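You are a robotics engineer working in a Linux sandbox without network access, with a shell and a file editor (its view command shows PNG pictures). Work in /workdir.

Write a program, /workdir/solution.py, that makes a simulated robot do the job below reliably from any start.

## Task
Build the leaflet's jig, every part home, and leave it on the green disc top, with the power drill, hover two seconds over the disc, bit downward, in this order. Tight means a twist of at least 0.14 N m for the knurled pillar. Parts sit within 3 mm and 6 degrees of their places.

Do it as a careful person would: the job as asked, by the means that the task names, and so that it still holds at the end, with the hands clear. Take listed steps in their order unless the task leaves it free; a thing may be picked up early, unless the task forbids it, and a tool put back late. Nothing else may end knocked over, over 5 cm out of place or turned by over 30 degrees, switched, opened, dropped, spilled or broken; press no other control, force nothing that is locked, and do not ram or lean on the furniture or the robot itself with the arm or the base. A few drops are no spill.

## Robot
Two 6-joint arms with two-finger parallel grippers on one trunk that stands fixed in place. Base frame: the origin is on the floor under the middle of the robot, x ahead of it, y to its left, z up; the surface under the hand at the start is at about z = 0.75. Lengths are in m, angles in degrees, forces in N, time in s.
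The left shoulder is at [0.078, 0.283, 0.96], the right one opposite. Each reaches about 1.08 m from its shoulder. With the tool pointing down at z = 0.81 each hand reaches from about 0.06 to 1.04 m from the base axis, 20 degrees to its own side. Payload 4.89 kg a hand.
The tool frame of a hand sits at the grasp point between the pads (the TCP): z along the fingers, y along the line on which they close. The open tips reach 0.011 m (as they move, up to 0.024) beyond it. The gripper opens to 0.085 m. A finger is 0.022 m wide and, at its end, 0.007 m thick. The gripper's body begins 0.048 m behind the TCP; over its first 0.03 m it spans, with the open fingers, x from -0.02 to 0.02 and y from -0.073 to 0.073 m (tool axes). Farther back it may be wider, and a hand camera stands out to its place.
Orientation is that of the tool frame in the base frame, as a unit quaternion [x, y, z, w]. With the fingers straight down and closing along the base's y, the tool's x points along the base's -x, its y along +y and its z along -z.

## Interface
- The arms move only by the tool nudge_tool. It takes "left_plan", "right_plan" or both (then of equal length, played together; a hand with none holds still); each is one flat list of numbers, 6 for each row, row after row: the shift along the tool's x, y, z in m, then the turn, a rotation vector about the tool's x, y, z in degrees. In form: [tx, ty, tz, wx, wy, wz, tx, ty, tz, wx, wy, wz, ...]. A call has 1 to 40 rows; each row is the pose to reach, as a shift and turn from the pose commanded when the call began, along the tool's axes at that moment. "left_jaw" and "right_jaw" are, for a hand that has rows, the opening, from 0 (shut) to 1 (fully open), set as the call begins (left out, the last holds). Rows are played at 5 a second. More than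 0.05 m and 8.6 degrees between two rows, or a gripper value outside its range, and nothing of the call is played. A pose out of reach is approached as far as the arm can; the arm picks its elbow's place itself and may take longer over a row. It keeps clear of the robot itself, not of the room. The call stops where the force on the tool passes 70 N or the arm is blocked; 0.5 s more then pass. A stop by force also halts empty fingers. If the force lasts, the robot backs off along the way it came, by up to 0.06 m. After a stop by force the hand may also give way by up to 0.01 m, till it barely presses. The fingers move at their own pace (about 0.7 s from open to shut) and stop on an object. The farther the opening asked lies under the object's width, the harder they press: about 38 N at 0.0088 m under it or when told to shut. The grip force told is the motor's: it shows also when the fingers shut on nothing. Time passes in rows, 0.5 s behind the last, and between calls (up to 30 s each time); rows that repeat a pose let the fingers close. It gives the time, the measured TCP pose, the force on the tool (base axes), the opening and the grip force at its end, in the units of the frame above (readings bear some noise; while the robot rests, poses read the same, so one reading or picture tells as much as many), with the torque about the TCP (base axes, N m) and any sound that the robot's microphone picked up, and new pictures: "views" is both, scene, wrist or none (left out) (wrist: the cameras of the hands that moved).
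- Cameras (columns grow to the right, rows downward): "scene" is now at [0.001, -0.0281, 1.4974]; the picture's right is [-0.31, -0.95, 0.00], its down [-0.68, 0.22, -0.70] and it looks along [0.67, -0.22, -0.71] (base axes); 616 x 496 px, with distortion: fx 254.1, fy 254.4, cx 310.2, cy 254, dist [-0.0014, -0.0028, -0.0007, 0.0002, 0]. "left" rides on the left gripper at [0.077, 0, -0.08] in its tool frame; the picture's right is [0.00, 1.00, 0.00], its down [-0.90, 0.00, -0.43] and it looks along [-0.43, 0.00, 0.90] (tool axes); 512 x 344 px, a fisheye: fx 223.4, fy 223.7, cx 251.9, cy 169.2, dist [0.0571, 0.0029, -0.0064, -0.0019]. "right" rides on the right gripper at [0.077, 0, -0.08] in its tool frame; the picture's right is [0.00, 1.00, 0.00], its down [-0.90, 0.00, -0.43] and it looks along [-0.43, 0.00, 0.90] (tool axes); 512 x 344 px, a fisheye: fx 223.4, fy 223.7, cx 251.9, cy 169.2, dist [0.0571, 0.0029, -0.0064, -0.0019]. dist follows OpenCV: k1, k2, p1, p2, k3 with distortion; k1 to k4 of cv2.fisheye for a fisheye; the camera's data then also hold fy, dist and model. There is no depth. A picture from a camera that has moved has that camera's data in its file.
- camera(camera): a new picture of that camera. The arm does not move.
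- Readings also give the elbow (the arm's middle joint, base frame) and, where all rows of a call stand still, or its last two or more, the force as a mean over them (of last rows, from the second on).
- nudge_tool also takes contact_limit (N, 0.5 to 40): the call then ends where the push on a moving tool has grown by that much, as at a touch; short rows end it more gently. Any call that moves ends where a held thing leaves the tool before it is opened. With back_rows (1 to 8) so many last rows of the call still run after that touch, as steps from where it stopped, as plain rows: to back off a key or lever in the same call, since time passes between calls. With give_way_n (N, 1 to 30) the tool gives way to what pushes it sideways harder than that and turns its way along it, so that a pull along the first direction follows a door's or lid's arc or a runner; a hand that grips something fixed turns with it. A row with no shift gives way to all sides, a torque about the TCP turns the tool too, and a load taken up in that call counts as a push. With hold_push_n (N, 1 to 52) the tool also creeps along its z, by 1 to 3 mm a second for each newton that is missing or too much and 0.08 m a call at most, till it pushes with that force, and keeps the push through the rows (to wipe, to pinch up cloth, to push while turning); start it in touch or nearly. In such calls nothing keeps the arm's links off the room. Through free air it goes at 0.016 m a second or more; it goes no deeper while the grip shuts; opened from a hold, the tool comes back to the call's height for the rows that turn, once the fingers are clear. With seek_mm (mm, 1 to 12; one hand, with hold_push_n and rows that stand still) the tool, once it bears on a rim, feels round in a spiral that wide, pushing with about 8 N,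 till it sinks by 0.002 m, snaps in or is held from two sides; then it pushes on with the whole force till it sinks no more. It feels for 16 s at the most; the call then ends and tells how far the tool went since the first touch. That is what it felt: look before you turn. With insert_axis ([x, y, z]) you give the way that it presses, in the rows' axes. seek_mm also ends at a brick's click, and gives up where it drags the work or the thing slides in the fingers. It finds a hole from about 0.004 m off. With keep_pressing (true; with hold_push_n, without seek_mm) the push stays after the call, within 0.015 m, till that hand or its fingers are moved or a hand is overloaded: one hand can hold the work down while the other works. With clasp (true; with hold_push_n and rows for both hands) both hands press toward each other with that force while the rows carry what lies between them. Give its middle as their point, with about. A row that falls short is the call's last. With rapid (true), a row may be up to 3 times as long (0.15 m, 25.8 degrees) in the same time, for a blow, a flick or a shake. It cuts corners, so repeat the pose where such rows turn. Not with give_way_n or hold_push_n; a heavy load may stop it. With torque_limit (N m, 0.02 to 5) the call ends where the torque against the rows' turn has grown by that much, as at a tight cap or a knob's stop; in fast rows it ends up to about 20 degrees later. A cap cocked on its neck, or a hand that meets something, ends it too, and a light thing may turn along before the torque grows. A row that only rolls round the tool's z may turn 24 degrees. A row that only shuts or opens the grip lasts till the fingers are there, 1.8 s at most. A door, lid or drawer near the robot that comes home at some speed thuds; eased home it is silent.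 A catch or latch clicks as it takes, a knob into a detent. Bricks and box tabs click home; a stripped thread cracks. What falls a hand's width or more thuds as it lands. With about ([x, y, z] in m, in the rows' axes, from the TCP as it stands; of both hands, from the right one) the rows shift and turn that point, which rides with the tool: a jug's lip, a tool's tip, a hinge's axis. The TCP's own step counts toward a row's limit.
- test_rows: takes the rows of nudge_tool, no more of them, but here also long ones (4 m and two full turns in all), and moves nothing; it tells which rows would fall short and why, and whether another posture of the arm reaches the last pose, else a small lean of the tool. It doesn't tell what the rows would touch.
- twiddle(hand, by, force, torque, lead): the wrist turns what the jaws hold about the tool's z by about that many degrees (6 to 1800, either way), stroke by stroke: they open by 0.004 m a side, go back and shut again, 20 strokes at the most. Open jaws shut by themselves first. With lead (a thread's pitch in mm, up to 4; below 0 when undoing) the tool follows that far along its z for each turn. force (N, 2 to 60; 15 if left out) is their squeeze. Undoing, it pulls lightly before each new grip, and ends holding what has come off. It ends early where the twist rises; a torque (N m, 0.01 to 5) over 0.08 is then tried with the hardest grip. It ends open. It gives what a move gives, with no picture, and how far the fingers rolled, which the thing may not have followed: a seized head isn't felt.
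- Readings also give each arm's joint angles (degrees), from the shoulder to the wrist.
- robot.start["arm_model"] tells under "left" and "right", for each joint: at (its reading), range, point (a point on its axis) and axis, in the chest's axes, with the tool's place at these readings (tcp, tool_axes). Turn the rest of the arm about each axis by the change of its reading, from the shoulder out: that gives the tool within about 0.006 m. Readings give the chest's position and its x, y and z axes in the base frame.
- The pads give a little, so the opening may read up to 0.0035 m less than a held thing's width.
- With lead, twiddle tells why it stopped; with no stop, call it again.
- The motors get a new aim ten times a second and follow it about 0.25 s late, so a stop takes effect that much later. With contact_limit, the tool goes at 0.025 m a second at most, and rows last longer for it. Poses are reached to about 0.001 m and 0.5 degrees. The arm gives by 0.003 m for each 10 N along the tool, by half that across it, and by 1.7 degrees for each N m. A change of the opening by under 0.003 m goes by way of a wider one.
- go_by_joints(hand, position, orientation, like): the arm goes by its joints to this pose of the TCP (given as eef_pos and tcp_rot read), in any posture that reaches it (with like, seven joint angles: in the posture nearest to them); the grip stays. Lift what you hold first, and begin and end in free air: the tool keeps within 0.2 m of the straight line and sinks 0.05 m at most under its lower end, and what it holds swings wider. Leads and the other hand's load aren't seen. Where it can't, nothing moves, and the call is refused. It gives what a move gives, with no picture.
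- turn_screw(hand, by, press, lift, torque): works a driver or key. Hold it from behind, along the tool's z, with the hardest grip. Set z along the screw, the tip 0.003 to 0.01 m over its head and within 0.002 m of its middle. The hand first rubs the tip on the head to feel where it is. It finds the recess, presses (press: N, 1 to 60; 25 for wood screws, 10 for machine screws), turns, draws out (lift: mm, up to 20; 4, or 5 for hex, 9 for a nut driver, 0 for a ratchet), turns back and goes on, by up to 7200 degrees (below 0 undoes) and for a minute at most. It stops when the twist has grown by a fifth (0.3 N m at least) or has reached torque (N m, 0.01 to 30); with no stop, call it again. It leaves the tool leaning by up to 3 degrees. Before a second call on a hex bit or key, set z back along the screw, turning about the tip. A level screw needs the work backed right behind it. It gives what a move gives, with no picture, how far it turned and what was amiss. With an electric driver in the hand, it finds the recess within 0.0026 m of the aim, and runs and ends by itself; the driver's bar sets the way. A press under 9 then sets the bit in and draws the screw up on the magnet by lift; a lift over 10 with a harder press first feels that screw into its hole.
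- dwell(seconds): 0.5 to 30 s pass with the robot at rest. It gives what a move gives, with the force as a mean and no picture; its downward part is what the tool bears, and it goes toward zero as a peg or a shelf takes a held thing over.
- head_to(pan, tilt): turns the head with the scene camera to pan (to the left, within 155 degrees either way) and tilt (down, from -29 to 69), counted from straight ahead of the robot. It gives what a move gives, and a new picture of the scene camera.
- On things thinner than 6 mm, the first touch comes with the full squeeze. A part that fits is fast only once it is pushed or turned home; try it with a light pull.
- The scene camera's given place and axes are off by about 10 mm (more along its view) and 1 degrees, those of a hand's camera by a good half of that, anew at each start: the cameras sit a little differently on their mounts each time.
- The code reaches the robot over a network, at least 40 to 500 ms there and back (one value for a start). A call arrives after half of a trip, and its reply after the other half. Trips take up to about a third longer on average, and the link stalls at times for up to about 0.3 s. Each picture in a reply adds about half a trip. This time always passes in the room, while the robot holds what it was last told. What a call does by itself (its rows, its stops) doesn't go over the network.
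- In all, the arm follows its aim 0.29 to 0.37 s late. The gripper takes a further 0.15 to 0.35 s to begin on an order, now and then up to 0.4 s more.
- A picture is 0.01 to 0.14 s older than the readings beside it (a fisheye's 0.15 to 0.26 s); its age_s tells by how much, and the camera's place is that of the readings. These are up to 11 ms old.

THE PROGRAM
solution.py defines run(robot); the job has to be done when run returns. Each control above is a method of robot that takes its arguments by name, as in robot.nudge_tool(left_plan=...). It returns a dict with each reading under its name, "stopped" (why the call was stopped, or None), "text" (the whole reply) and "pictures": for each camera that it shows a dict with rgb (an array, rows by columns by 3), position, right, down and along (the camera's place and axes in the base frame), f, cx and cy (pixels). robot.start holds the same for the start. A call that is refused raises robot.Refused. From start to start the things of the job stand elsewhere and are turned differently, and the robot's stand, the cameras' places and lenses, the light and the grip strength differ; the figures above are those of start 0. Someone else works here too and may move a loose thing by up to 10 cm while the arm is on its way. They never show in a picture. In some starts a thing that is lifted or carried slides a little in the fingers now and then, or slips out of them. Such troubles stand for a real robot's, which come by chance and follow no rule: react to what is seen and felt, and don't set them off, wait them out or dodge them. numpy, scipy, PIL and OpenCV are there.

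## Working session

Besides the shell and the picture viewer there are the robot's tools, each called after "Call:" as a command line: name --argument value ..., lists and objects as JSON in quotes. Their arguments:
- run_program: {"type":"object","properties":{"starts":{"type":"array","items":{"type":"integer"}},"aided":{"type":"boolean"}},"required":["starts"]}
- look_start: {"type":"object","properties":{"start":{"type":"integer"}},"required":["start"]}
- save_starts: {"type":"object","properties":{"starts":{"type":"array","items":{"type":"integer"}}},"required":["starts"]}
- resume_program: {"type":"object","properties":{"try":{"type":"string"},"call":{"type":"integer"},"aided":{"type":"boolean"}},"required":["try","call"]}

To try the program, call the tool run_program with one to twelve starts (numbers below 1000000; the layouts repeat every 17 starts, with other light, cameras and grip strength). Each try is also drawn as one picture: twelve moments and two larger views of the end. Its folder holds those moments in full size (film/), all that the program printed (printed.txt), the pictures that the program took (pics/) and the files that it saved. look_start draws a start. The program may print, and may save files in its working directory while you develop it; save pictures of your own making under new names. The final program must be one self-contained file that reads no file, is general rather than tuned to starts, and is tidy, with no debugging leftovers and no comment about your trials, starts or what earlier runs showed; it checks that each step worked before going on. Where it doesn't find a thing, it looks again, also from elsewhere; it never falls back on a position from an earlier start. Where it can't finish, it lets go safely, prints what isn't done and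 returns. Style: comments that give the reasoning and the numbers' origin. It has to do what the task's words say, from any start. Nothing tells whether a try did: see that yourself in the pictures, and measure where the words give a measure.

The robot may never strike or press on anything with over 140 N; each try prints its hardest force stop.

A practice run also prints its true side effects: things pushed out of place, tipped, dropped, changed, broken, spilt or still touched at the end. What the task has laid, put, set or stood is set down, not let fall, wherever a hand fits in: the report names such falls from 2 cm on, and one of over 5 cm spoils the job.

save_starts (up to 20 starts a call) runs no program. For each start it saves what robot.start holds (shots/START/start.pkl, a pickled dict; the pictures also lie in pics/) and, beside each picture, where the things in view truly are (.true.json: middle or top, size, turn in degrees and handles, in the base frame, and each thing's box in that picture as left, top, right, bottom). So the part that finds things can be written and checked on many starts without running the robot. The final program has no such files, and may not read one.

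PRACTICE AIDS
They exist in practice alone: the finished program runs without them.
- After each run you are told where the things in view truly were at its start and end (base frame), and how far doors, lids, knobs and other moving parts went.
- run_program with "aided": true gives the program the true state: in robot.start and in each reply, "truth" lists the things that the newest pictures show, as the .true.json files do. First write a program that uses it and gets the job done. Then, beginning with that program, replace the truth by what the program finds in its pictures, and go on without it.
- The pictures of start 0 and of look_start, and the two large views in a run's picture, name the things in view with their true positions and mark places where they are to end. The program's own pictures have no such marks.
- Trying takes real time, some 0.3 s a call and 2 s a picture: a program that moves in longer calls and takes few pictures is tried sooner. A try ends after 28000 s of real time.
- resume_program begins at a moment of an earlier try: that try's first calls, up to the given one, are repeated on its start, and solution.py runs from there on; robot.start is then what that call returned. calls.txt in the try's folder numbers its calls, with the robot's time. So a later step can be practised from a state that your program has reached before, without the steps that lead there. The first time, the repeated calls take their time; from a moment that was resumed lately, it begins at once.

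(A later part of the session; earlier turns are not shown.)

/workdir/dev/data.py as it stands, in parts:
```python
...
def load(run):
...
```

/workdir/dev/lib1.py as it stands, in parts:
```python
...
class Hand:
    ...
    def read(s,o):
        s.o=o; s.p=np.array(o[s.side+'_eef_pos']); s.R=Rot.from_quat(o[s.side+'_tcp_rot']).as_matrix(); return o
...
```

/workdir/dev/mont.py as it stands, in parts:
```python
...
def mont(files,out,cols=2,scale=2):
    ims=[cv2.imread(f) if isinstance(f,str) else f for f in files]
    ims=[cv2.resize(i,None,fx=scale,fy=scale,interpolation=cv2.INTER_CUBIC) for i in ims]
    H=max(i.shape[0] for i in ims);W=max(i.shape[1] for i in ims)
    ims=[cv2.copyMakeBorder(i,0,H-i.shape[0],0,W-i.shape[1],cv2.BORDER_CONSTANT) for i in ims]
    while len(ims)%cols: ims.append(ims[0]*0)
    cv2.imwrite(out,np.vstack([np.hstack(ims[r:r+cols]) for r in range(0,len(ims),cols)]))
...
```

View /workdir/pics/a.png

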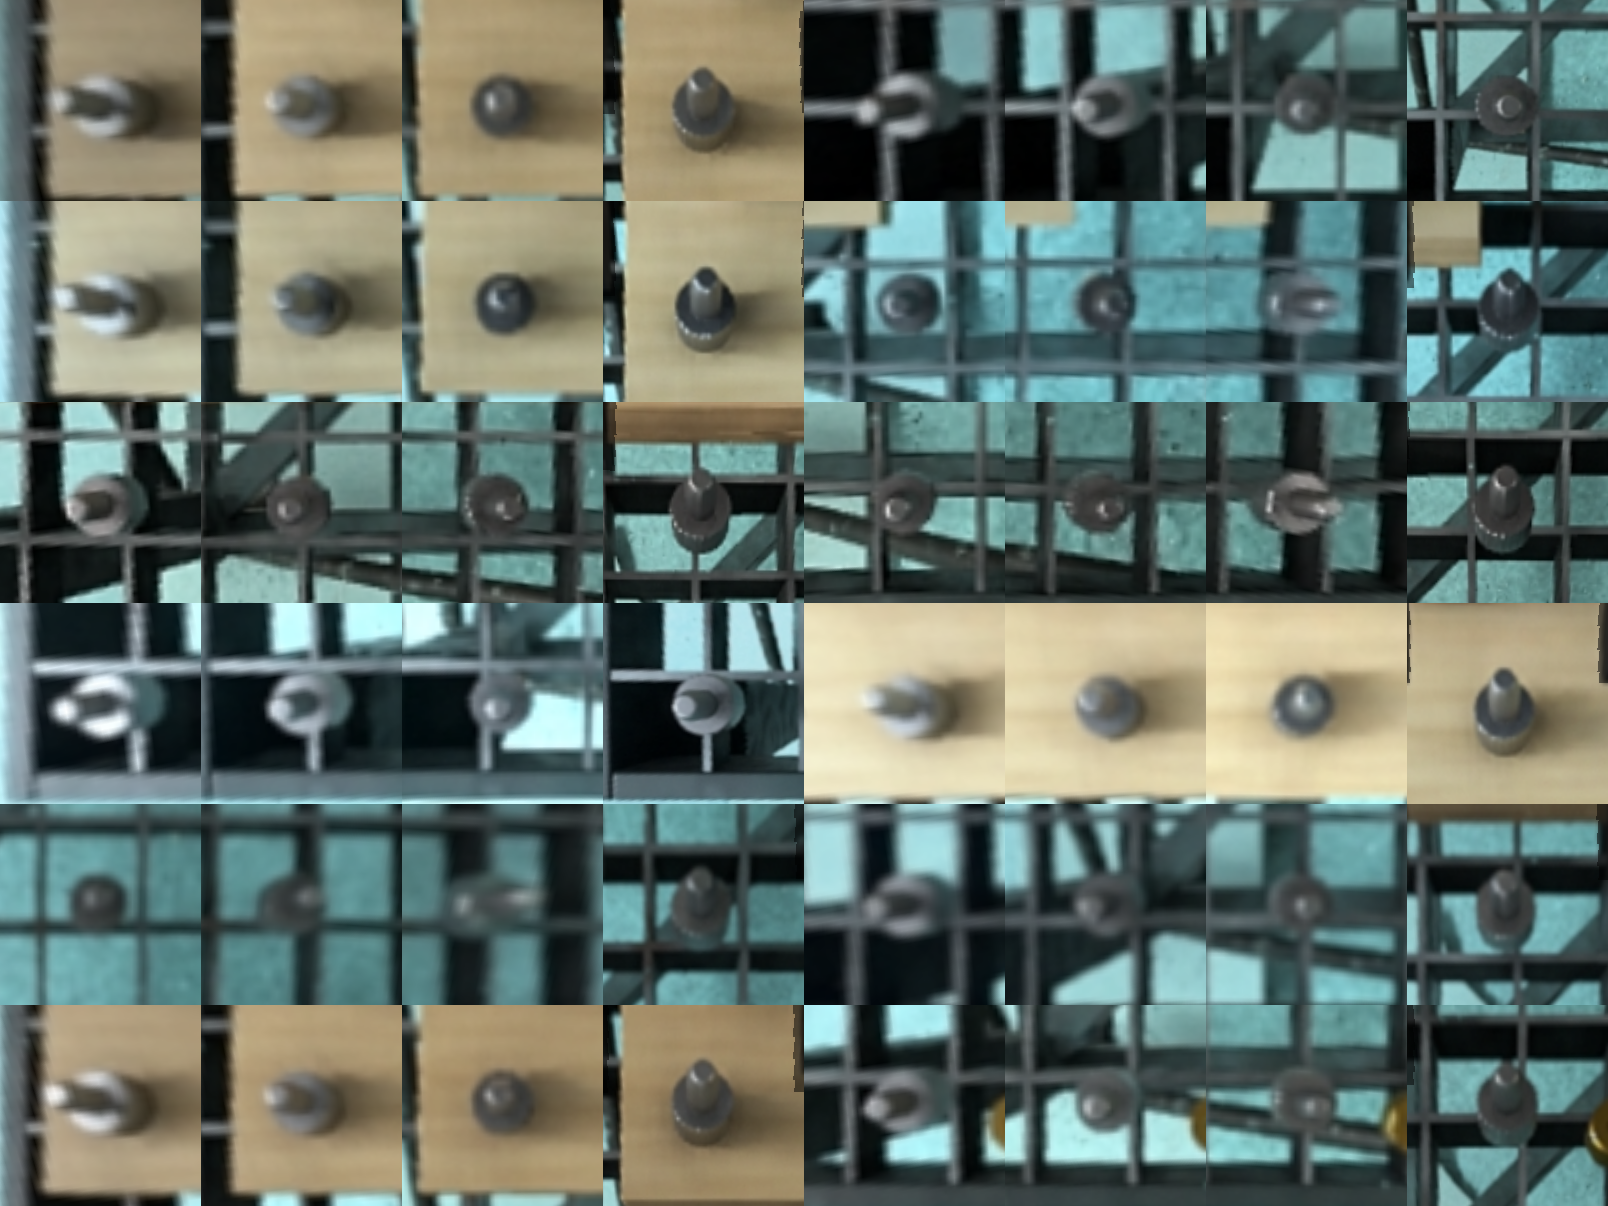

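View /workdir/pics/b.png

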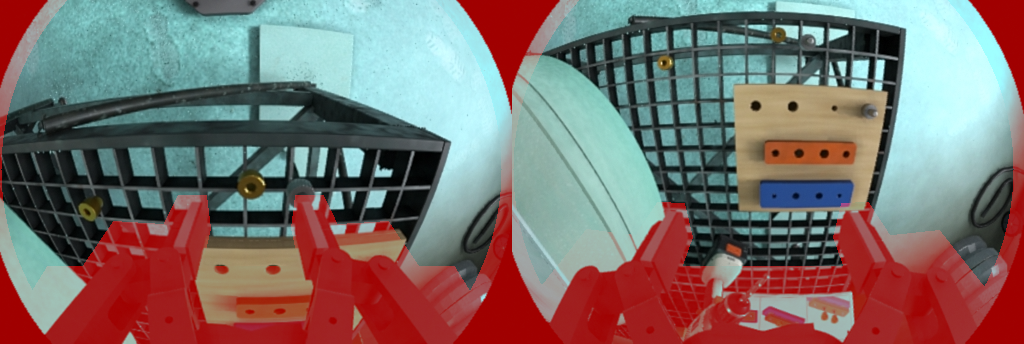

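```bash
cd /workdir && ls && ls src dev runs && cat src/00_head.py src/10_view.py
```

```text
dev
pics
runs
shots
solution.py
src
start0
dev:
cam0.py
data.py
ex1.py
ex2.py
ex3.py
ex4.py
ex5.py
ex6.py
lib0.py
lib1.py
mont.py

runs:
002_start1
003_start0
004_start1
005_start6
006_start1
007_start1
008_start17
008_start19
008_start20
008_start22
008_start23
008_start25

src:
00_head.py
10_view.py
"""Builds the leaflet's drill jig, leaves it on the green disc and hovers the drill over the disc.

The leaflet reads "screw tight, click bushes in": (1) the blue base, (2) two knurled pillars into its
outer holes, (3) the orange bridge over their pins, (4) two brass bushes into the bridge.

The left hand builds the jig on the board, the right hand serves the disc, which lies beyond the left
arm's reach. The jig and the drill pass from one hand to the other by being set down between them.
All places come from the pictures of this run. Sizes of the things and of the gripper were measured in
calibrated hand-camera pictures. Lengths are in m, angles in degrees, forces in N.
"""
import itertools
from collections import namedtuple

import cv2
import numpy as np
from scipy import ndimage
from scipy.optimize import least_squares
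from scipy.spatial.transform import Rotation

UP = np.array([0.0, 0.0, 1.0])
DOWN = np.array([[-1.0, 0, 0], [0, 1, 0], [0, 0, -1]])  # fingers down, camera on the robot's side

# Heights: the table is at 0.75 by the robot's description; every set-down still feels for its support.
TABLE_Z = 0.75
BOARD_Z = TABLE_Z + 0.02
BOARD_SIZE = (0.26, 0.24)

# holes: (place along the plate, radius). channel: the colour channel in which the plate is bright.
Plate = namedtuple("Plate", "name length width thick holes channel")
BASE = Plate("base", 0.176, 0.054, 0.014, ((-0.062, 0.0042), (-0.022, 0.0069), (0.022, 0.0069), (0.062, 0.0042)), 2)
BRIDGE = Plate("bridge", 0.160, 0.040, 0.012, ((-0.062, 0.0064), (-0.022, 0.0081), (0.022, 0.0081), (0.062, 0.0064)), 0)

# Turned parts as stacked cylinders from the foot up: (bottom, top, radius). The second one is gripped.
Turned = namedtuple("Turned", "name steps")
PILLAR = Turned("pillar", ((0.0, 0.011, 0.004), (0.011, 0.026, 0.0125), (0.026, 0.042, 0.006)))
BUSH = Turned("bush", ((0.0, 0.012, 0.008), (0.012, 0.024, 0.012)))

# The gripper. Shut on these parts its tips reach 0.024 beyond the TCP.
OPENING = 0.085
TIPS = 0.024
CAMERA_AT = np.array([0.077, 0.0, -0.08])
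CAMERA_ALONG = np.array([-0.43, 0.0, 0.903])


class Trouble(Exception):
    """A step did not work."""


def turn(axis, degrees):
    return Rotation.from_euler(axis, degrees, degrees=True).as_matrix()


def heading(degrees):
    return np.array([np.cos(np.radians(degrees)), np.sin(np.radians(degrees)), 0.0])


def bearing(v):
    return float(np.degrees(np.arctan2(v[1], v[0])))


def wrap(degrees, period=360.0):
    return (degrees + period / 2) % period - period / 2


def at(place, z):
    return np.array([place[0], place[1], z])


def apart(a, b):
    """Level distance."""
    return float(np.hypot(a[0] - b[0], a[1] - b[1]))


def tool(yaw=0.0, lean=0.0):
    """Tool axes: fingers down, leant by `lean` toward the heading `yaw`, the camera on the side behind."""
    return turn("z", yaw) @ turn("y", -lean) @ DOWN


def looking_at(target, distance, axes):
    """The tool pose that has `target` in the middle of the hand camera's picture."""
    return np.asarray(target) - axes @ (CAMERA_AT + CAMERA_ALONG * distance), axes


# ---------------------------------------------------------------- pictures

class View:
    """A picture with its camera. `mount` corrects the told camera pose: a shift and a turn in its own axes."""

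    def __init__(self, picture, mount=np.zeros(6), width=OPENING):
        self.picture, self.width = picture, width
        self.rgb = picture["rgb"]
        u, _, v = np.linalg.svd(np.array([picture["right"], picture["down"], picture["along"]], float).T)
        self.told = np.array(picture["position"], float), u @ v
        self.focal = np.array([picture["f"], picture.get("fy", picture["f"])])
        self.middle = np.array([picture["cx"], picture["cy"]])
        self.fisheye = picture.get("model") == "fisheye"
        self.dist = picture["dist"]
        self._free = None
        self.correct(mount)

    def correct(self, mount):
        place, axes = self.told
        self.place = place + axes @ mount[:3]
        self.axes = axes @ Rotation.from_rotvec(mount[3:6]).as_matrix()
        return self

    def _bend(self, angle):
        k, a2 = self.dist, angle * angle
        return 1 + a2 * (k[0] + a2 * (k[1] + a2 * (k[2] + a2 * k[3])))

    def _pixels(self, local):
        off = np.hypot(local[..., 0], local[..., 1]) + 1e-12
        if self.fisheye:
            angle = np.minimum(np.arctan2(off, local[..., 2]), 1.6)
            scale = angle * self._bend(angle) / off
        else:  # the scene camera's distortion is about a pixel, and it serves only for the first rough look
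            scale = 1 / np.maximum(local[..., 2], 1e-3)
        return local[..., :2] * scale[..., None] * self.focal + self.middle

    def project(self, points):
        return self._pixels((np.asarray(points) - self.place) @ self.axes)

    def ray(self, pixel):
        xy = (np.asarray(pixel, float) - self.middle) / self.focal
        off = np.linalg.norm(xy) + 1e-12
        angle = np.arctan(off)
        if self.fisheye:
            for _ in range(8):
                angle = off / self._bend(angle)
        return self.axes @ np.append(xy / off * np.sin(angle), np.cos(angle))

    def free(self):
        """Mask of the pixels that show the room, not the own fingers or the lens's dark rim."""
        if self._free is None:
            mask = np.ones(self.rgb.shape[:2], np.uint8)
            if self.fisheye:
                mask[:] = 0
                cv2.circle(mask, tuple(int(v) for v in self.middle), int(1.12 * self.focal[0]), 1, -1)
                tip, half = TIPS + 0.001 - 0.013 * (self.width / OPENING) ** 2, self.width / 2
                boxes = [((-0.02, 0.02), (-0.075, 0.075), (-0.09, -0.046))]
                for side in (-1, 1):
                    boxes.append(((-0.012, 0.012), (side * (half - 0.001), side * (half + 0.015)), (-0.03, tip)))
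                    boxes.append(((-0.02, 0.02), (side * (half - 0.004), side * (half + 0.034)), (-0.06, tip - 0.036)))
                axes = np.array([[0, 1, 0], np.cross(CAMERA_ALONG, [0, 1, 0]), CAMERA_ALONG]).T
                shift = (self.place - self.told[0]) @ self.told[1]
                for box in boxes:
                    corners = self._pixels((np.array(list(itertools.product(*box))) - CAMERA_AT) @ axes - shift)
                    cv2.fillConvexPoly(mask, cv2.convexHull(corners.astype(np.int32)), 0)
            self._free = mask
        return self._free

    def sample(self, points=None, pixels=None):
        """Colours at an array (rows, columns) of points or pixels, and whether each is in sight."""
        pixels = (self.project(points) if pixels is None else pixels).astype(np.float32)
        colour = cv2.remap(self.rgb.astype(np.float32), pixels[..., 0], pixels[..., 1], cv2.INTER_LINEAR)
        return colour, cv2.remap(self.free(), pixels[..., 0], pixels[..., 1], cv2.INTER_NEAREST) > 0


def level_grid(middle, half, z, step):
    """Points of a level rectangle: x down the rows, y along the columns."""
    xs, ys = (middle[i] + np.arange(-half[i], half[i] + step / 2, step) for i in (0, 1))
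    x, y = np.meshgrid(xs, ys, indexing="ij")
    return np.stack([x, y, np.full_like(x, z)], -1)


def is_colour(name, rgb):
    """Ratios of the channels, so that brightness drops out; the limits leave room for a colour cast."""
    r, g, b = (rgb[..., i].astype(np.float32) + 4 for i in range(3))
    if name == "base":
        return (b > 1.3 * g) & (b > 1.7 * r) & (b > 45)
    if name == "bridge":  # the drill's switches have this orange too
        return (r > 1.5 * g) & (r > 2.1 * b) & (r > 60)
    if name == "bush":
        return (g > 1.9 * b) & (r > 1.9 * b) & (r < 1.55 * g) & (r > 0.85 * g) & (g > 30)
    return (r > 1.04 * g) & (r < 1.5 * g) & (g > 1.1 * b) & (g < 1.9 * b) & (r > 60)  # the board's wood


def rectangles(view, colour, grid):
    """Patches of a colour as rectangles in the grid's plane: (middle, yaw of the long side, length, width)."""
    rgb, seen = view.sample(grid)
    mask = (is_colour(colour, rgb) & seen).astype(np.uint8)
    step = grid[1, 0, 0] - grid[0, 0, 0]
    found = []
    for outline in cv2.findContours(mask, cv2.RETR_EXTERNAL, cv2.CHAIN_APPROX_SIMPLE)[0]:
        corners = cv2.boxPoints(cv2.minAreaRect(outline))[:, ::-1] * step + grid[0, 0, :2]
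        short, long = sorted((corners[1] - corners[0], corners[2] - corners[1]), key=np.linalg.norm)
        found.append((at(corners.mean(0), grid[0, 0, 2]), bearing(long),
                      np.linalg.norm(long) + step, np.linalg.norm(short) + step))
    return found


# ---------------------------------------------------------------- the two plates

Pose = namedtuple("Pose", "place yaw")  # of a plate: the middle of its top face and the heading of its length


def spot_plate(view, plate, top, near=(0.7, 0.1), half=(0.4, 0.55)):
    """The patch whose size fits the plate best, or None. Its side faces widen it by up to its thickness."""
    best, least = None, 1.0
    for middle, yaw, length, width in rectangles(view, plate.name, level_grid(near, half, top - plate.thick / 3, 0.002)):
        miss = max(abs(length - plate.length - 0.004) / 0.03, abs(width - plate.width - 0.006) / 0.022)
        if miss < least:
            best, least = Pose(at(middle, top), yaw), miss
    return best


def plate_outline(plate):
    """Points on the top face's edges and holes, their normals out of the material, and which lie on holes."""
    rows = []
    for side in (-1, 1):  # the last 0.01 of each side is rounded
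        rows += [(u, side * plate.width / 2, 0, side, 0) for u in np.linspace(-1, 1, 31) * (plate.length / 2 - 0.01)]
        rows += [(side * plate.length / 2, v, side, 0, 0) for v in np.linspace(-1, 1, 13) * (plate.width / 2 - 0.009)]
    for u, radius in plate.holes:
        rows += [(u + radius * c, radius * s, -c, -s, 1) for c, s, _ in map(heading, range(0, 360, 20))]
    rows = np.array(rows)
    flat = np.zeros((len(rows), 1))
    return np.hstack([rows[:, :2], flat]), np.hstack([rows[:, 2:4], flat]), rows[:, 4] > 0


def plate_edges(view, plate, pose, reach):
    """Seeks the outline up to `reach` pixels from where it should be.

    Returns the found points in the plate's frame, their pixels, their pixel normals, and which lie on holes.
    """
    local, normals, on_hole = plate_outline(plate)
    axes = turn("z", pose.yaw)
    normals = normals @ axes.T
    # Where a side face shows, the plate's colour ends at that face's lower edge.
    facing = ((view.place - pose.place - local @ axes.T) * normals).sum(1) > 0
    local[facing & ~on_hole, 2] = -plate.thick
    points = local @ axes.T + pose.place
    pixels = view.project(points)
    across = (view.project(points + 1e-4 * np.cross(UP, normals)) - pixels) @ np.array([[0, -1], [1, 0]])
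    across *= np.sign(((view.project(points + 1e-4 * normals) - pixels) * across).sum(1))[:, None]
    across /= np.linalg.norm(across, axis=1, keepdims=True) + 1e-12
    steps = np.arange(-reach - 2, reach + 2.01, 0.25)
    rgb, seen = view.sample(pixels=pixels[:, None] + across[:, None] * steps[:, None])
    # A hole is dark in the plate's bright channel; the board is brighter than the plate in the other two.
    own = rgb[..., plate.channel]
    signal = np.where(on_hole[:, None], -own, (rgb.sum(-1) - own) / 2)
    slope = ndimage.gaussian_filter1d(signal, 2.5, axis=1, order=1) * 4
    rows = np.arange(len(local))
    peak = slope[:, 8:-8].argmax(1) + 8
    before, top, after = (slope[rows, peak + i] for i in (-1, 0, 1))
    offset = steps[peak] + 0.125 * (before - after) / np.minimum(before - 2 * top + after, -1e-6)
    good = (top > 5) & (abs(offset) < reach - 0.3) & seen.all(1) & is_colour(plate.name, rgb[rows, peak - 8])
    return local[good], (pixels + across * offset[:, None])[good], across[good], on_hole[good]


def fit_plates(views, poses, mount=None, free_height=False):
    """Fits the plates' poses ({plate: pose}) to their edges in all views, and with `mount` the camera's too.

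    Returns the poses, the mount and the share of the outlines that was found within half a pixel.
    """
    plates = list(poses)
    start = np.concatenate([np.append(poses[p].place, poses[p].yaw) for p in plates] + [[0.0]]
                           + ([] if mount is None else [mount]))
    x, count = start.copy(), 4 * len(plates)

    def misses(x):
        if mount is not None:
            for view in views:
                view.correct(x[count + 1:])
        out = []
        for view, i, (local, pixels, across, on_hole) in edges:
            points = local @ turn("z", x[4 * i + 3]).T + x[4 * i:4 * i + 3]
            # x[count]: blur and glare make the bright board grow into the plates by a fraction of a pixel.
            out.append(((view.project(points) - pixels) * across).sum(1) + x[count] * ~on_hole)
        return np.concatenate(out)

    def cost(x):
        priors = [(x[2:count:4] - start[2:count:4]) / (0.01 if free_height else 0.0001), [x[count] / 0.3],
                  x[count + 1:] / 0.02]
        return np.concatenate([misses(x)] + priors)

    for reach in (8, 5, 3, 2) if mount is not None else (6, 3, 2):
        edges = [(view, i, plate_edges(view, p, Pose(x[4 * i:4 * i + 3], x[4 * i + 3]), reach))
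                 for view in views for i, p in enumerate(plates)]
        for _ in range(4):  # Gauss-Newton; Cauchy weights drop the edges that belong to something else
            now = cost(x)
            weight = np.ones(len(now))
            n = len(now) - len(plates) - len(x) + count
            weight[:n] = 1 / np.hypot(1, now[:n] / max(0.3, reach / 5))
            jacobian = np.stack([(cost(x + d) - now) / 1e-6 for d in np.eye(len(x)) * 1e-6], 1)
            x = x - np.linalg.lstsq(jacobian * weight[:, None], now * weight, rcond=None)[0]
    share = (abs(misses(x)) < 0.5).sum() / (len(edges) * len(plate_outline(BASE)[0]))
    return {p: Pose(x[4 * i:4 * i + 3], x[4 * i + 3]) for i, p in enumerate(plates)}, x[count + 1:], share
```

```bash
cd /workdir && cat dev/data.py dev/mont.py dev/lib1.py dev/ex6.py
```

```text
import sys,pickle,glob,time,os
sys.path.insert(0,'/workdir/dev')
for f in sorted(glob.glob('/workdir/src/[0-3]*.py')): exec(compile(open(f).read(),f,'exec'))
from mont import mont
np.set_printoptions(precision=4,suppress=True,linewidth=160)
def load(run):
    L=pickle.load(open(run+'/log.pkl','rb'))
    T={}
    for l in L:
        for t in l[4] or []:
            if 'centre' in t: T.setdefault(t['name'],{})[tuple(t['centre'])]=t
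    T={k:list(v.values()) for k,v in T.items()}
    V=[(l[0],View(l[2],width=l[3][l[1]+'_width'] if l[1]!='scene' else 0.085)) for l in L]
    return V,T,L
def calib(V,T,tags=('survey','plates','low'),verbose=False):
    vs=[v for t,v in V if t in tags]
    poses={}
    for p in (BASE,BRIDGE):
        for v in vs[1:]:
            q=spot_plate(v,p,BOARD_Z+p.thick)
            if q: poses[p]=q; break
    t0=time.time(); poses,mount,share=fit_plates(vs,poses,np.zeros(6),True)
    if verbose: print(mount,round(share,2),[(np.round((poses[p].place-T['jig '+p.name][0]['centre']-UP*p.thick/2)*1000,2),round(wrap(poses[p].yaw-90,180),2)) for p in poses],round(time.time()-t0,1))
    for t,v in V:
        if t not in('disc','scene'): v.correct(mount); v._free=None
    return poses,mount
import sys,cv2,numpy as np,glob
def mont(files,out,cols=2,scale=2):
    ims=[cv2.imread(f) if isinstance(f,str) else f for f in files]
    ims=[cv2.resize(i,None,fx=scale,fy=scale,interpolation=cv2.INTER_CUBIC) for i in ims]
    H=max(i.shape[0] for i in ims);W=max(i.shape[1] for i in ims)
    ims=[cv2.copyMakeBorder(i,0,H-i.shape[0],0,W-i.shape[1],cv2.BORDER_CONSTANT) for i in ims]
    while len(ims)%cols: ims.append(ims[0]*0)
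    cv2.imwrite(out,np.vstack([np.hstack(ims[r:r+cols]) for r in range(0,len(ims),cols)]))
if __name__=='__main__':
    mont(sys.argv[4:],sys.argv[1],int(sys.argv[2]),float(sys.argv[3]))
import numpy as np, cv2, pickle
from scipy.spatial.transform import Rotation as Rot
np.set_printoptions(precision=4,suppress=True,linewidth=160)
DOWN = np.array([[-1.,0,0],[0,1,0],[0,0,-1]]); UP=np.array([0,0,1.])
def rz(d): return Rot.from_euler('z', d, degrees=True).as_matrix()
def ry(d): return Rot.from_euler('y', d, degrees=True).as_matrix()
def rx(d): return Rot.from_euler('x', d, degrees=True).as_matrix()
CAM_AT = np.array([0.077,0,-0.08]); CAM_ALONG=np.array([-0.43,0,0.9025])
LOG=[]
class Hand:
    def __init__(s, robot, side):
        s.robot,s.side=robot,side; s.read(robot.start); s.aim=(s.p,s.R)
    def read(s,o):
        s.o=o; s.p=np.array(o[s.side+'_eef_pos']); s.R=Rot.from_quat(o[s.side+'_tcp_rot']).as_matrix(); return o
    def call(s,name,**k):
        o=s.read(getattr(s.robot,name)(**k))
        if name in('twiddle','go_by_joints'): s.aim=(s.p,s.R)
        return o
    def move(s,*way,jaw=None,step=0.045,turn=8.0,rest=1,**k):
        p,R=s.aim; rows=[]
        for w in way:
            q,Q=w if isinstance(w,tuple) else (w,R)
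            q=np.array(q,float); rv=Rot.from_matrix(R.T@Q).as_rotvec()
            n=max(1,int(np.ceil(max(np.linalg.norm(q-p)/step,np.degrees(np.linalg.norm(rv))/turn))))
            rows+=[(p+(q-p)*i/n,R@Rot.from_rotvec(rv*i/n).as_matrix()) for i in range(1,n+1)]
            p,R=q,Q
        rows+=[(p,R)]*rest
        while rows:
            n=min(40,int(170/turn)); part,rows=rows[:n],rows[n:]; p0,R0=s.aim
            a={s.side+'_plan':[float(v) for p,R in part for v in (*(R0.T@(p-p0)),*Rot.from_matrix(R0.T@R).as_rotvec(degrees=True))]}
            if jaw is not None: a[s.side+'_jaw']=float(jaw)
            o=s.call('nudge_tool',**a,**k)
            if o['stopped'] or 'hold_push_n' in k or 'out of reach' in o['text']:
                s.aim=(s.p,s.R)
                if o['stopped']: break
            else:
                p,R=part[-1]
                if np.linalg.norm(o[s.side+'_wrist_force'])<3: p=p+0.25*(s.p-p); R=R@Rot.from_rotvec(0.25*Rot.from_matrix(R.T@s.R).as_rotvec()).as_matrix()
                s.aim=(p,R)
        return o
    def shot(s,tag='',cam=None):
        cam=cam or s.side; o=s.robot.camera(camera=cam); pic=o['pictures'][cam]; s.truth=o.get('truth',[])
        LOG.append((tag,cam,pic,{k:v for k,v in s.o.items() if k not in('pictures','text')},o.get('truth')))
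        return pic
    def rep(s,tag=''):
        o,h=s.o,s.side
        known=('time_s','left_','right_','chest','head pan','left joints','right joints','truth')
        extra=[l for l in o['text'].split('\n') if not l.startswith(known)]
        print(f"[{o['time_s']:.1f}] {tag}: p={s.p} rv={np.round(Rot.from_matrix(s.R@DOWN.T).as_rotvec(degrees=True),1)} F={o.get(h+'_mean force',o[h+'_wrist_force'])} T={o[h+'_ft_torque']} w={o[h+'_width']} g={o[h+'_grasp_force']} {[e[:150] for e in extra]}")
    def tru(s,*names):
        s.shot('tru')
        print('      '+' | '.join(f"{t['name']} {t.get('centre')} {t.get('yaw')} {t.get('tilt')}" for t in s.truth if any(n in t['name'] for n in names)))
    def thing(s,name): return [t for t in s.truth if t['name']==name]
def look(target,dist,R): return np.array(target)-R@(CAM_AT+CAM_ALONG*dist),R
def things(out,name): return [t for t in out['truth'] if t['name']==name]
def save(): pickle.dump(LOG,open('log.pkl','wb'))
def run(robot):
    try: run_(robot)
    finally: save()
def run_(robot):
    L=Hand(robot,'left'); Rh=Hand(robot,'right'); st=robot.start
    b=np.array(things(st,'jig base')[0]['centre']); bx,by=b[:2]
    dr=things(st,'power drill')[0]; d=np.array(dr['centre'])
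    Rh.move((np.array([0.5,-0.3,1.28]),DOWN)); Rh.shot('disc')
    Rh.move((np.array([0.58,-0.5,1.25]),rz(10)@ry(-10)@DOWN)); Rh.shot('disc')
    for dy in (-0.22,-0.08,0.08):
        L.move((np.array([bx-0.14,by+dy,1.05]),DOWN)); L.shot('survey')
    m=b+[-0.04,0,0]
    L.move(look(m,0.39,rz(-70)@DOWN)); L.shot('plates')
    L.move(look(m,0.39,rz(50)@ry(10)@DOWN)); L.shot('plates')
    L.move(look(d+[0,0,0.03],0.33,rz(-10)@ry(-20)@DOWN)); L.shot('drill')
    L.move(look(d+[0,0,0.03],0.33,rz(-50)@ry(-25)@DOWN)); L.shot('drill')
    L.move(look(m,0.39,rz(-30)@ry(-5)@DOWN),look(m,0.22,rz(-30)@ry(-15)@DOWN) if abs(d[1]-by)>0.19 else look(m+[-0.03,0.06,0],0.22,rz(-30)@ry(-15)@DOWN)); L.shot('low')
    L.move((np.array([bx-0.25,by+0.05,0.9]),DOWN))
    for t in things(st,'knurled pillar')+things(st,'drill bush'):
        c=np.array(t['centre'])
        L.move((np.array([c[0]-0.02,c[1],0.86]),DOWN),jaw=0.6); L.shot(t['name'])
    L.move((np.array([0.45,0.3,1.0]),DOWN))
    if abs(d[0]-0.806)<0.002:
        L.move((np.array([0.5,0.15,1.27]),rz(-90)@ry(-65)@DOWN),jaw=1)
        for a in (0,90):
            Rh.move((np.array([0.5,-0.17,1.09]),rz(a)@DOWN)); L.read(Rh.o); L.shot('grip')
        Rh.move(jaw=0.3,rest=4); L.shot('grip')
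    L.shot('scene','scene')
    print(L.o['text'])
```

View /workdir/start0/pics/000_scene.png

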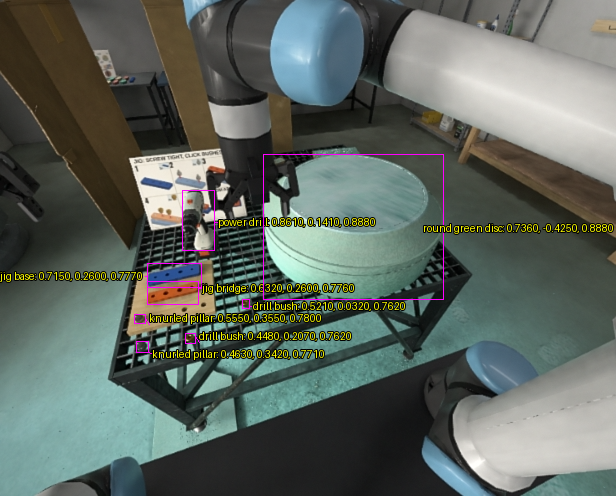

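```bash
cd /workdir && ls shots/0 shots/0/pics runs/008_start17 runs/008_start17/pics | head -80; python3 -c "
import pickle,json
s=pickle.load(open('shots/0/start.pkl','rb'))
print(s.keys())
print(json.dumps(s['arm_model']))
print(s['text'])
"; cat shots/0/pics/*scene.true.json | head -c 4000
```

```text
runs/008_start17:
calls.txt
film
film.png
log.pkl
pics
printed.txt
solution.py

runs/008_start17/pics:
000_left.json
000_left.png
000_right.json
000_right.png
000_scene.json
000_scene.png
002_right.json
002_right.png
004_right.json
004_right.png
007_left.json
007_left.png
009_left.json
009_left.png
011_left.json
011_left.png
014_left.json
014_left.png
016_left.json
016_left.png
019_left.json
019_left.png
021_left.json
021_left.png
024_left.json
024_left.png
027_left.json
027_left.png
030_left.json
030_left.png
032_left.json
032_left.png
035_left.json
035_left.png
037_scene.json
037_scene.png

shots/0:
pics
start.pkl

shots/0/pics:
000_left.json
000_left.png
000_left.true.json
000_right.json
000_right.png
000_right.true.json
000_scene.json
000_scene.png
000_scene.true.json
dict_keys(['stopped', 'text', 'time_s', 'left_eef_pos', 'left_tcp_rot', 'left_wrist_force', 'left_ft_torque', 'left_width', 'left_grasp_force', 'left_joint angles', 'left_elbow', 'right_eef_pos', 'right_tcp_rot', 'right_wrist_force', 'right_ft_torque', 'right_width', 'right_grasp_force', 'right_joint angles', 'right_elbow', 'chest position', 'chest axes', 'head pan, tilt', 'pictures', 'arm_model'])
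{"left": {"at": [-7.43, -13.64, 0.0, 86.72, 73.09, 90.0, -7.43], "range": [[-170.0, 170.0], [-95.0, 112.0], [0.0, 0.0], [2.0, 164.0], [-66.0, 273.0], [-170.0, 170.0], [-175.0, 175.0]], "point": [[0.06, 0.42, 0.0], [0.0778, 0.2832, 0.0], [0.0778, 0.2832, 0.0], [-0.0385, 0.4001, 0.413], [0.3334, 0.4486, 0.5271], [0.3498, 0.3226, 0.5271], [0.449, 0.3356, 0.4271]], "axis": [[0.0, 0.0, -1.0], [-0.1293, 0.9916, 0.0], [0.0, 0.0, 0.0], [-0.1293, 0.9916, 0.0], [0.1293, -0.9916, 0.0], [0.9916, 0.1293, 0.0001], [-0.0001, 0.0, 1.0]], "slides": [false, false, false, false, false, false, false], "tcp": [0.449, 0.3356, 0.2851], "tool_axes": [[-1.0, 0.0001, -0.0001], [0.0001, 1.0, 0.0], [0.0001, 0.0, -1.0]]}, "right": {"at": [32.55, -2.31, 0.0, 82.87, 80.63, 89.98, 32.55], "range": [[-170.0, 170.0], [-95.0, 112.0], [0.0, 0.0], [2.0, 164.0], [-66.0, 273.0], [-170.0, 170.0], [-175.0, 175.0]], "point": [[0.06, -0.42, 0.0], [-0.0142, -0.3037, 0.0], [-0.0142, -0.3037, 0.0], [0.0418, -0.4233, 0.4247], [0.3678, -0.2153, 0.489], [0.2994, -0.1082, 0.489], [0.3838, -0.0543, 0.3891]], "axis": [[0.0, 0.0, 1.0], [-0.538, 0.843, 0.0], [0.0, 0.0, 0.0], [-0.538, 0.843, 0.0], [0.538, -0.843, 0.0], [-0.843, -0.538, -0.0012], [0.0009, 0.0009, -1.0]], "slides": [false, false, false, false, false, false, false], "tcp": [0.3839, -0.0542, 0.247], "tool_axes": [[-1.0, 0.0001, -0.0009], [0.0001, 1.0, 0.0009], [0.0009, 0.0009, -1.0]]}}
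time_s: 0.0
left_eef_pos: [0.4487, 0.3356, 1.245]
left_tcp_rot: [0.0, 1.0, 0.0, 0.0]
left_wrist_force: [1.0, -0.5, 0.1]
left_ft_torque: [0.02, -0.02, 0.02]
left_width: 0.0853
left_grasp_force: 0.1
left_joint angles: [-7.4, -13.6, 0.0, 86.7, 73.1, 90.0, -7.4]
left_elbow: [-0.0381, 0.3993, 1.3718]
right_eef_pos: [0.384, -0.054, 1.2072]
right_tcp_rot: [0.0, 1.0, 0.001, 0.0]
right_wrist_force: [-0.2, -0.1, -0.2]
right_ft_torque: [-0.01, -0.01, 0.01]
right_width: 0.0854
right_grasp_force: 0.1
right_joint angles: [32.5, -2.3, 0.0, 82.9, 80.6, 90.0, 32.6]
right_elbow: [0.0414, -0.4234, 1.3864]
chest position: [-0.0, -0.0001, 0.9599]
chest axes: [[1.0, 0.0, 0.0], [0.0, 1.0, 0.0], [0.0, 0.0, 1.0]]
head pan, tilt: [-17.9, 45.6]
{"time_s": 0.0, "things": [{"name": "green disc top", "top": [0.735, -0.425, 0.997], "size": [0.32, 0.32], "yaw": -1.0}, {"name": "jig base", "centre": [0.715, 0.26, 0.777], "size": [0.176, 0.054, 0.014], "yaw": -90.0, "tilt": 0, "foot_top_z": [0.77, 0.784], "box": [147, 263, 201, 287]}, {"name": "jig bridge", "centre": [0.632, 0.26, 0.776], "size": [0.16, 0.04, 0.012], "yaw": -90.0, "tilt": 0, "foot_top_z": [0.77, 0.782], "box": [147, 281, 198, 304]}, {"name": "knurled pillar", "centre": [0.555, 0.355, 0.78], "size": [0.025, 0.025, 0.042], "yaw": 0.0, "tilt": 0, "foot_top_z": [0.759, 0.801], "box": [134, 314, 145, 323]}, {"name": "drill bush", "centre": [0.521, 0.032, 0.762], "size": [0.024, 0.024, 0.024], "yaw": 64.0, "tilt": 0, "foot_top_z": [0.75, 0.774], "box": [242, 299, 249, 308]}, {"name": "knurled pillar", "centre": [0.463, 0.342, 0.771], "size": [0.025, 0.025, 0.042], "yaw": 148.0, "tilt": 0, "foot_top_z": [0.75, 0.792], "box": [136, 341, 148, 352]}, {"name": "drill bush", "centre": [0.448, 0.207, 0.762], "size": [0.024, 0.024, 0.024], "yaw": -125.0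, "tilt": 0, "foot_top_z": [0.75, 0.774], "box": [185, 333, 195, 343]}, {"name": "power drill", "centre": [0.861, 0.141, 0.888], "size": [0.152, 0.07, 0.183], "yaw": 173.0, "tilt": 180, "foot_top_z": [0.797, 0.98], "handles": [[0.865, 0.14, 0.86]], "box": [182, 190, 214, 250]}, {"name": "round green disc", "centre": [0.736, -0.425, 0.888], "size": [0.673, 0.672, 0.218], "yaw": -1.0, "tilt": 0, "foot_top_z": [0.779, 0.997], "box": [263, 154, 443, 299]}]}
```

```bash
cd /workdir && cat > dev/layouts.py <<'E'
import json,glob,numpy as np
def layout(i):
    T={}
    for f in sorted(glob.glob(f'/workdir/shots/{i}/pics/*.true.json')):
        for t in json.load(open(f))['things']:
            T.setdefault(t['name'],{})[tuple(t.get('centre',t.get('top')))]=t
    return {k:list(v.values()) for k,v in T.items()}
if __name__=='__main__':
  for i in range(17):
    T=layout(i); g=lambda n:T.get(n,[{'centre':[0,0],'yaw':0}])[0]
    print(i,'base',g('jig base')['centre'][:2],'drill',g('power drill')['centre'][:2],g('power drill')['yaw'],'disc',g('round green disc')['centre'][:2],'P',[t['centre'][:2] for t in T.get('knurled pillar',[])],'B',[t['centre'][:2] for t in T.get('drill bush',[])])
E
python3 dev/layouts.py; python3 - <<'E'
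exec(open('/workdir/dev/data.py').read())
ims=[]
for s in (17,19,22):
    V,T,L=load(f'/workdir/runs/008_start{s}')
    for t,v in V:
        if t=='drill': ims.append(v.rgb[40:300,100:420,::-1])
mont(ims,'/workdir/pics/m.png',3,1.6)
E
```

```text
0 base [0.715, 0.26] drill [0.861, 0.141] 173.0 disc [0.736, -0.425] P [[0.555, 0.355], [0.463, 0.342]] B [[0.521, 0.032], [0.448, 0.207]]
1 base [0.815, 0.26] drill [0.978, 0.063] 176.0 disc [0.823, -0.344] P [[0.542, 0.134], [0.538, 0.374]] B [[0.544, 0.301], [0.655, 0.165]]
2 base [0.815, 0.21] drill [1.003, 0.042] 157.0 disc [0.824, -0.497] P [[0.655, 0.305], [0.588, 0.068]] B [[0.558, 0.302], [0.655, 0.115]]
3 base [0.765, 0.26] drill [0.851, 0.038] 151.0 disc [0.755, -0.404] P [[0.526, 0.236], [0.505, 0.09]] B [[0.605, 0.225], [0.516, 0.313]]
4 base [0.815, 0.11] drill [0.968, -0.051] 165.0 disc [0.812, -0.526] P [[0.616, -0.095], [0.536, 0.203]] B [[0.585, 0.076], [0.655, 0.015]]
5 base [0.865, 0.21] drill [1.03, -0.005] 148.0 disc [0.878, -0.462] P [[0.596, 0.313], [0.705, 0.245]] B [[0.636, 0.18], [0.71, 0.033]]
6 base [0.715, 0.26] drill [0.806, 0.046] 164.0 disc [0.713, -0.388] P [[0.554, 0.035], [0.469, 0.288]] B [[0.477, 0.119], [0.555, 0.165]]
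7 base [0.765, 0.21] drill [0.988, 0.011] -164.0 disc [0.754, -0.417] P [[0.53, 0.329], [0.605, 0.245]] B [[0.641, 0.039], [0.494, 0.125]]
8 base [0.815, 0.16] drill [1.02, -0.025] 150.0 disc [0.836, -0.462] P [[0.655, 0.255], [0.552, 0.145]] B [[0.543, 0.099], [0.578, -0.082]]
9 base [0.765, 0.26] drill [0.956, 0.083] -164.0 disc [0.775, -0.36] P [[0.605, 0.355], [0.605, 0.295]] B [[0.546, 0.061], [0.505, 0.187]]
10 base [0.765, 0.26] drill [0.951, 0.043] 161.0 disc [0.764, -0.382] P [[0.514, 0.24], [0.605, 0.295]] B [[0.529, 0.07], [0.505, 0.356]]
11 base [0.765, 0.26] drill [0.918, 0.062] 176.0 disc [0.757, -0.433] P [[0.489, 0.335], [0.511, 0.402]] B [[0.527, 0.142], [0.5, 0.193]]
12 base [0.765, 0.21] drill [0.934, 0.031] -176.0 disc [0.769, -0.463] P [[0.503, 0.338], [0.501, 0.27]] B [[0.605, 0.175], [0.526, 0.155]]
13 base [0.765, 0.31] drill [0.976, 0.104] 147.0 disc [0.766, -0.35] P [[0.605, 0.405], [0.524, 0.328]] B [[0.565, 0.117], [0.523, 0.28]]
14 base [0.815, 0.26] drill [0.856, 0.017] 147.0 disc [0.832, -0.414] P [[0.655, 0.355], [0.655, 0.295]] B [[0.573, 0.27], [0.581, 0.127]]
15 base [0.765, 0.21] drill [0.866, -0.059] 177.0 disc [0.757, -0.474] P [[0.503, 0.287], [0.605, 0.245]] B [[0.533, 0.223], [0.501, -0.046]]
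16 base [0.715, 0.26] drill [0.925, 0.015] 174.0 disc [0.731, -0.406] P [[0.457, 0.247], [0.555, 0.295]] B [[0.458, 0.086], [0.446, 0.295]]
```

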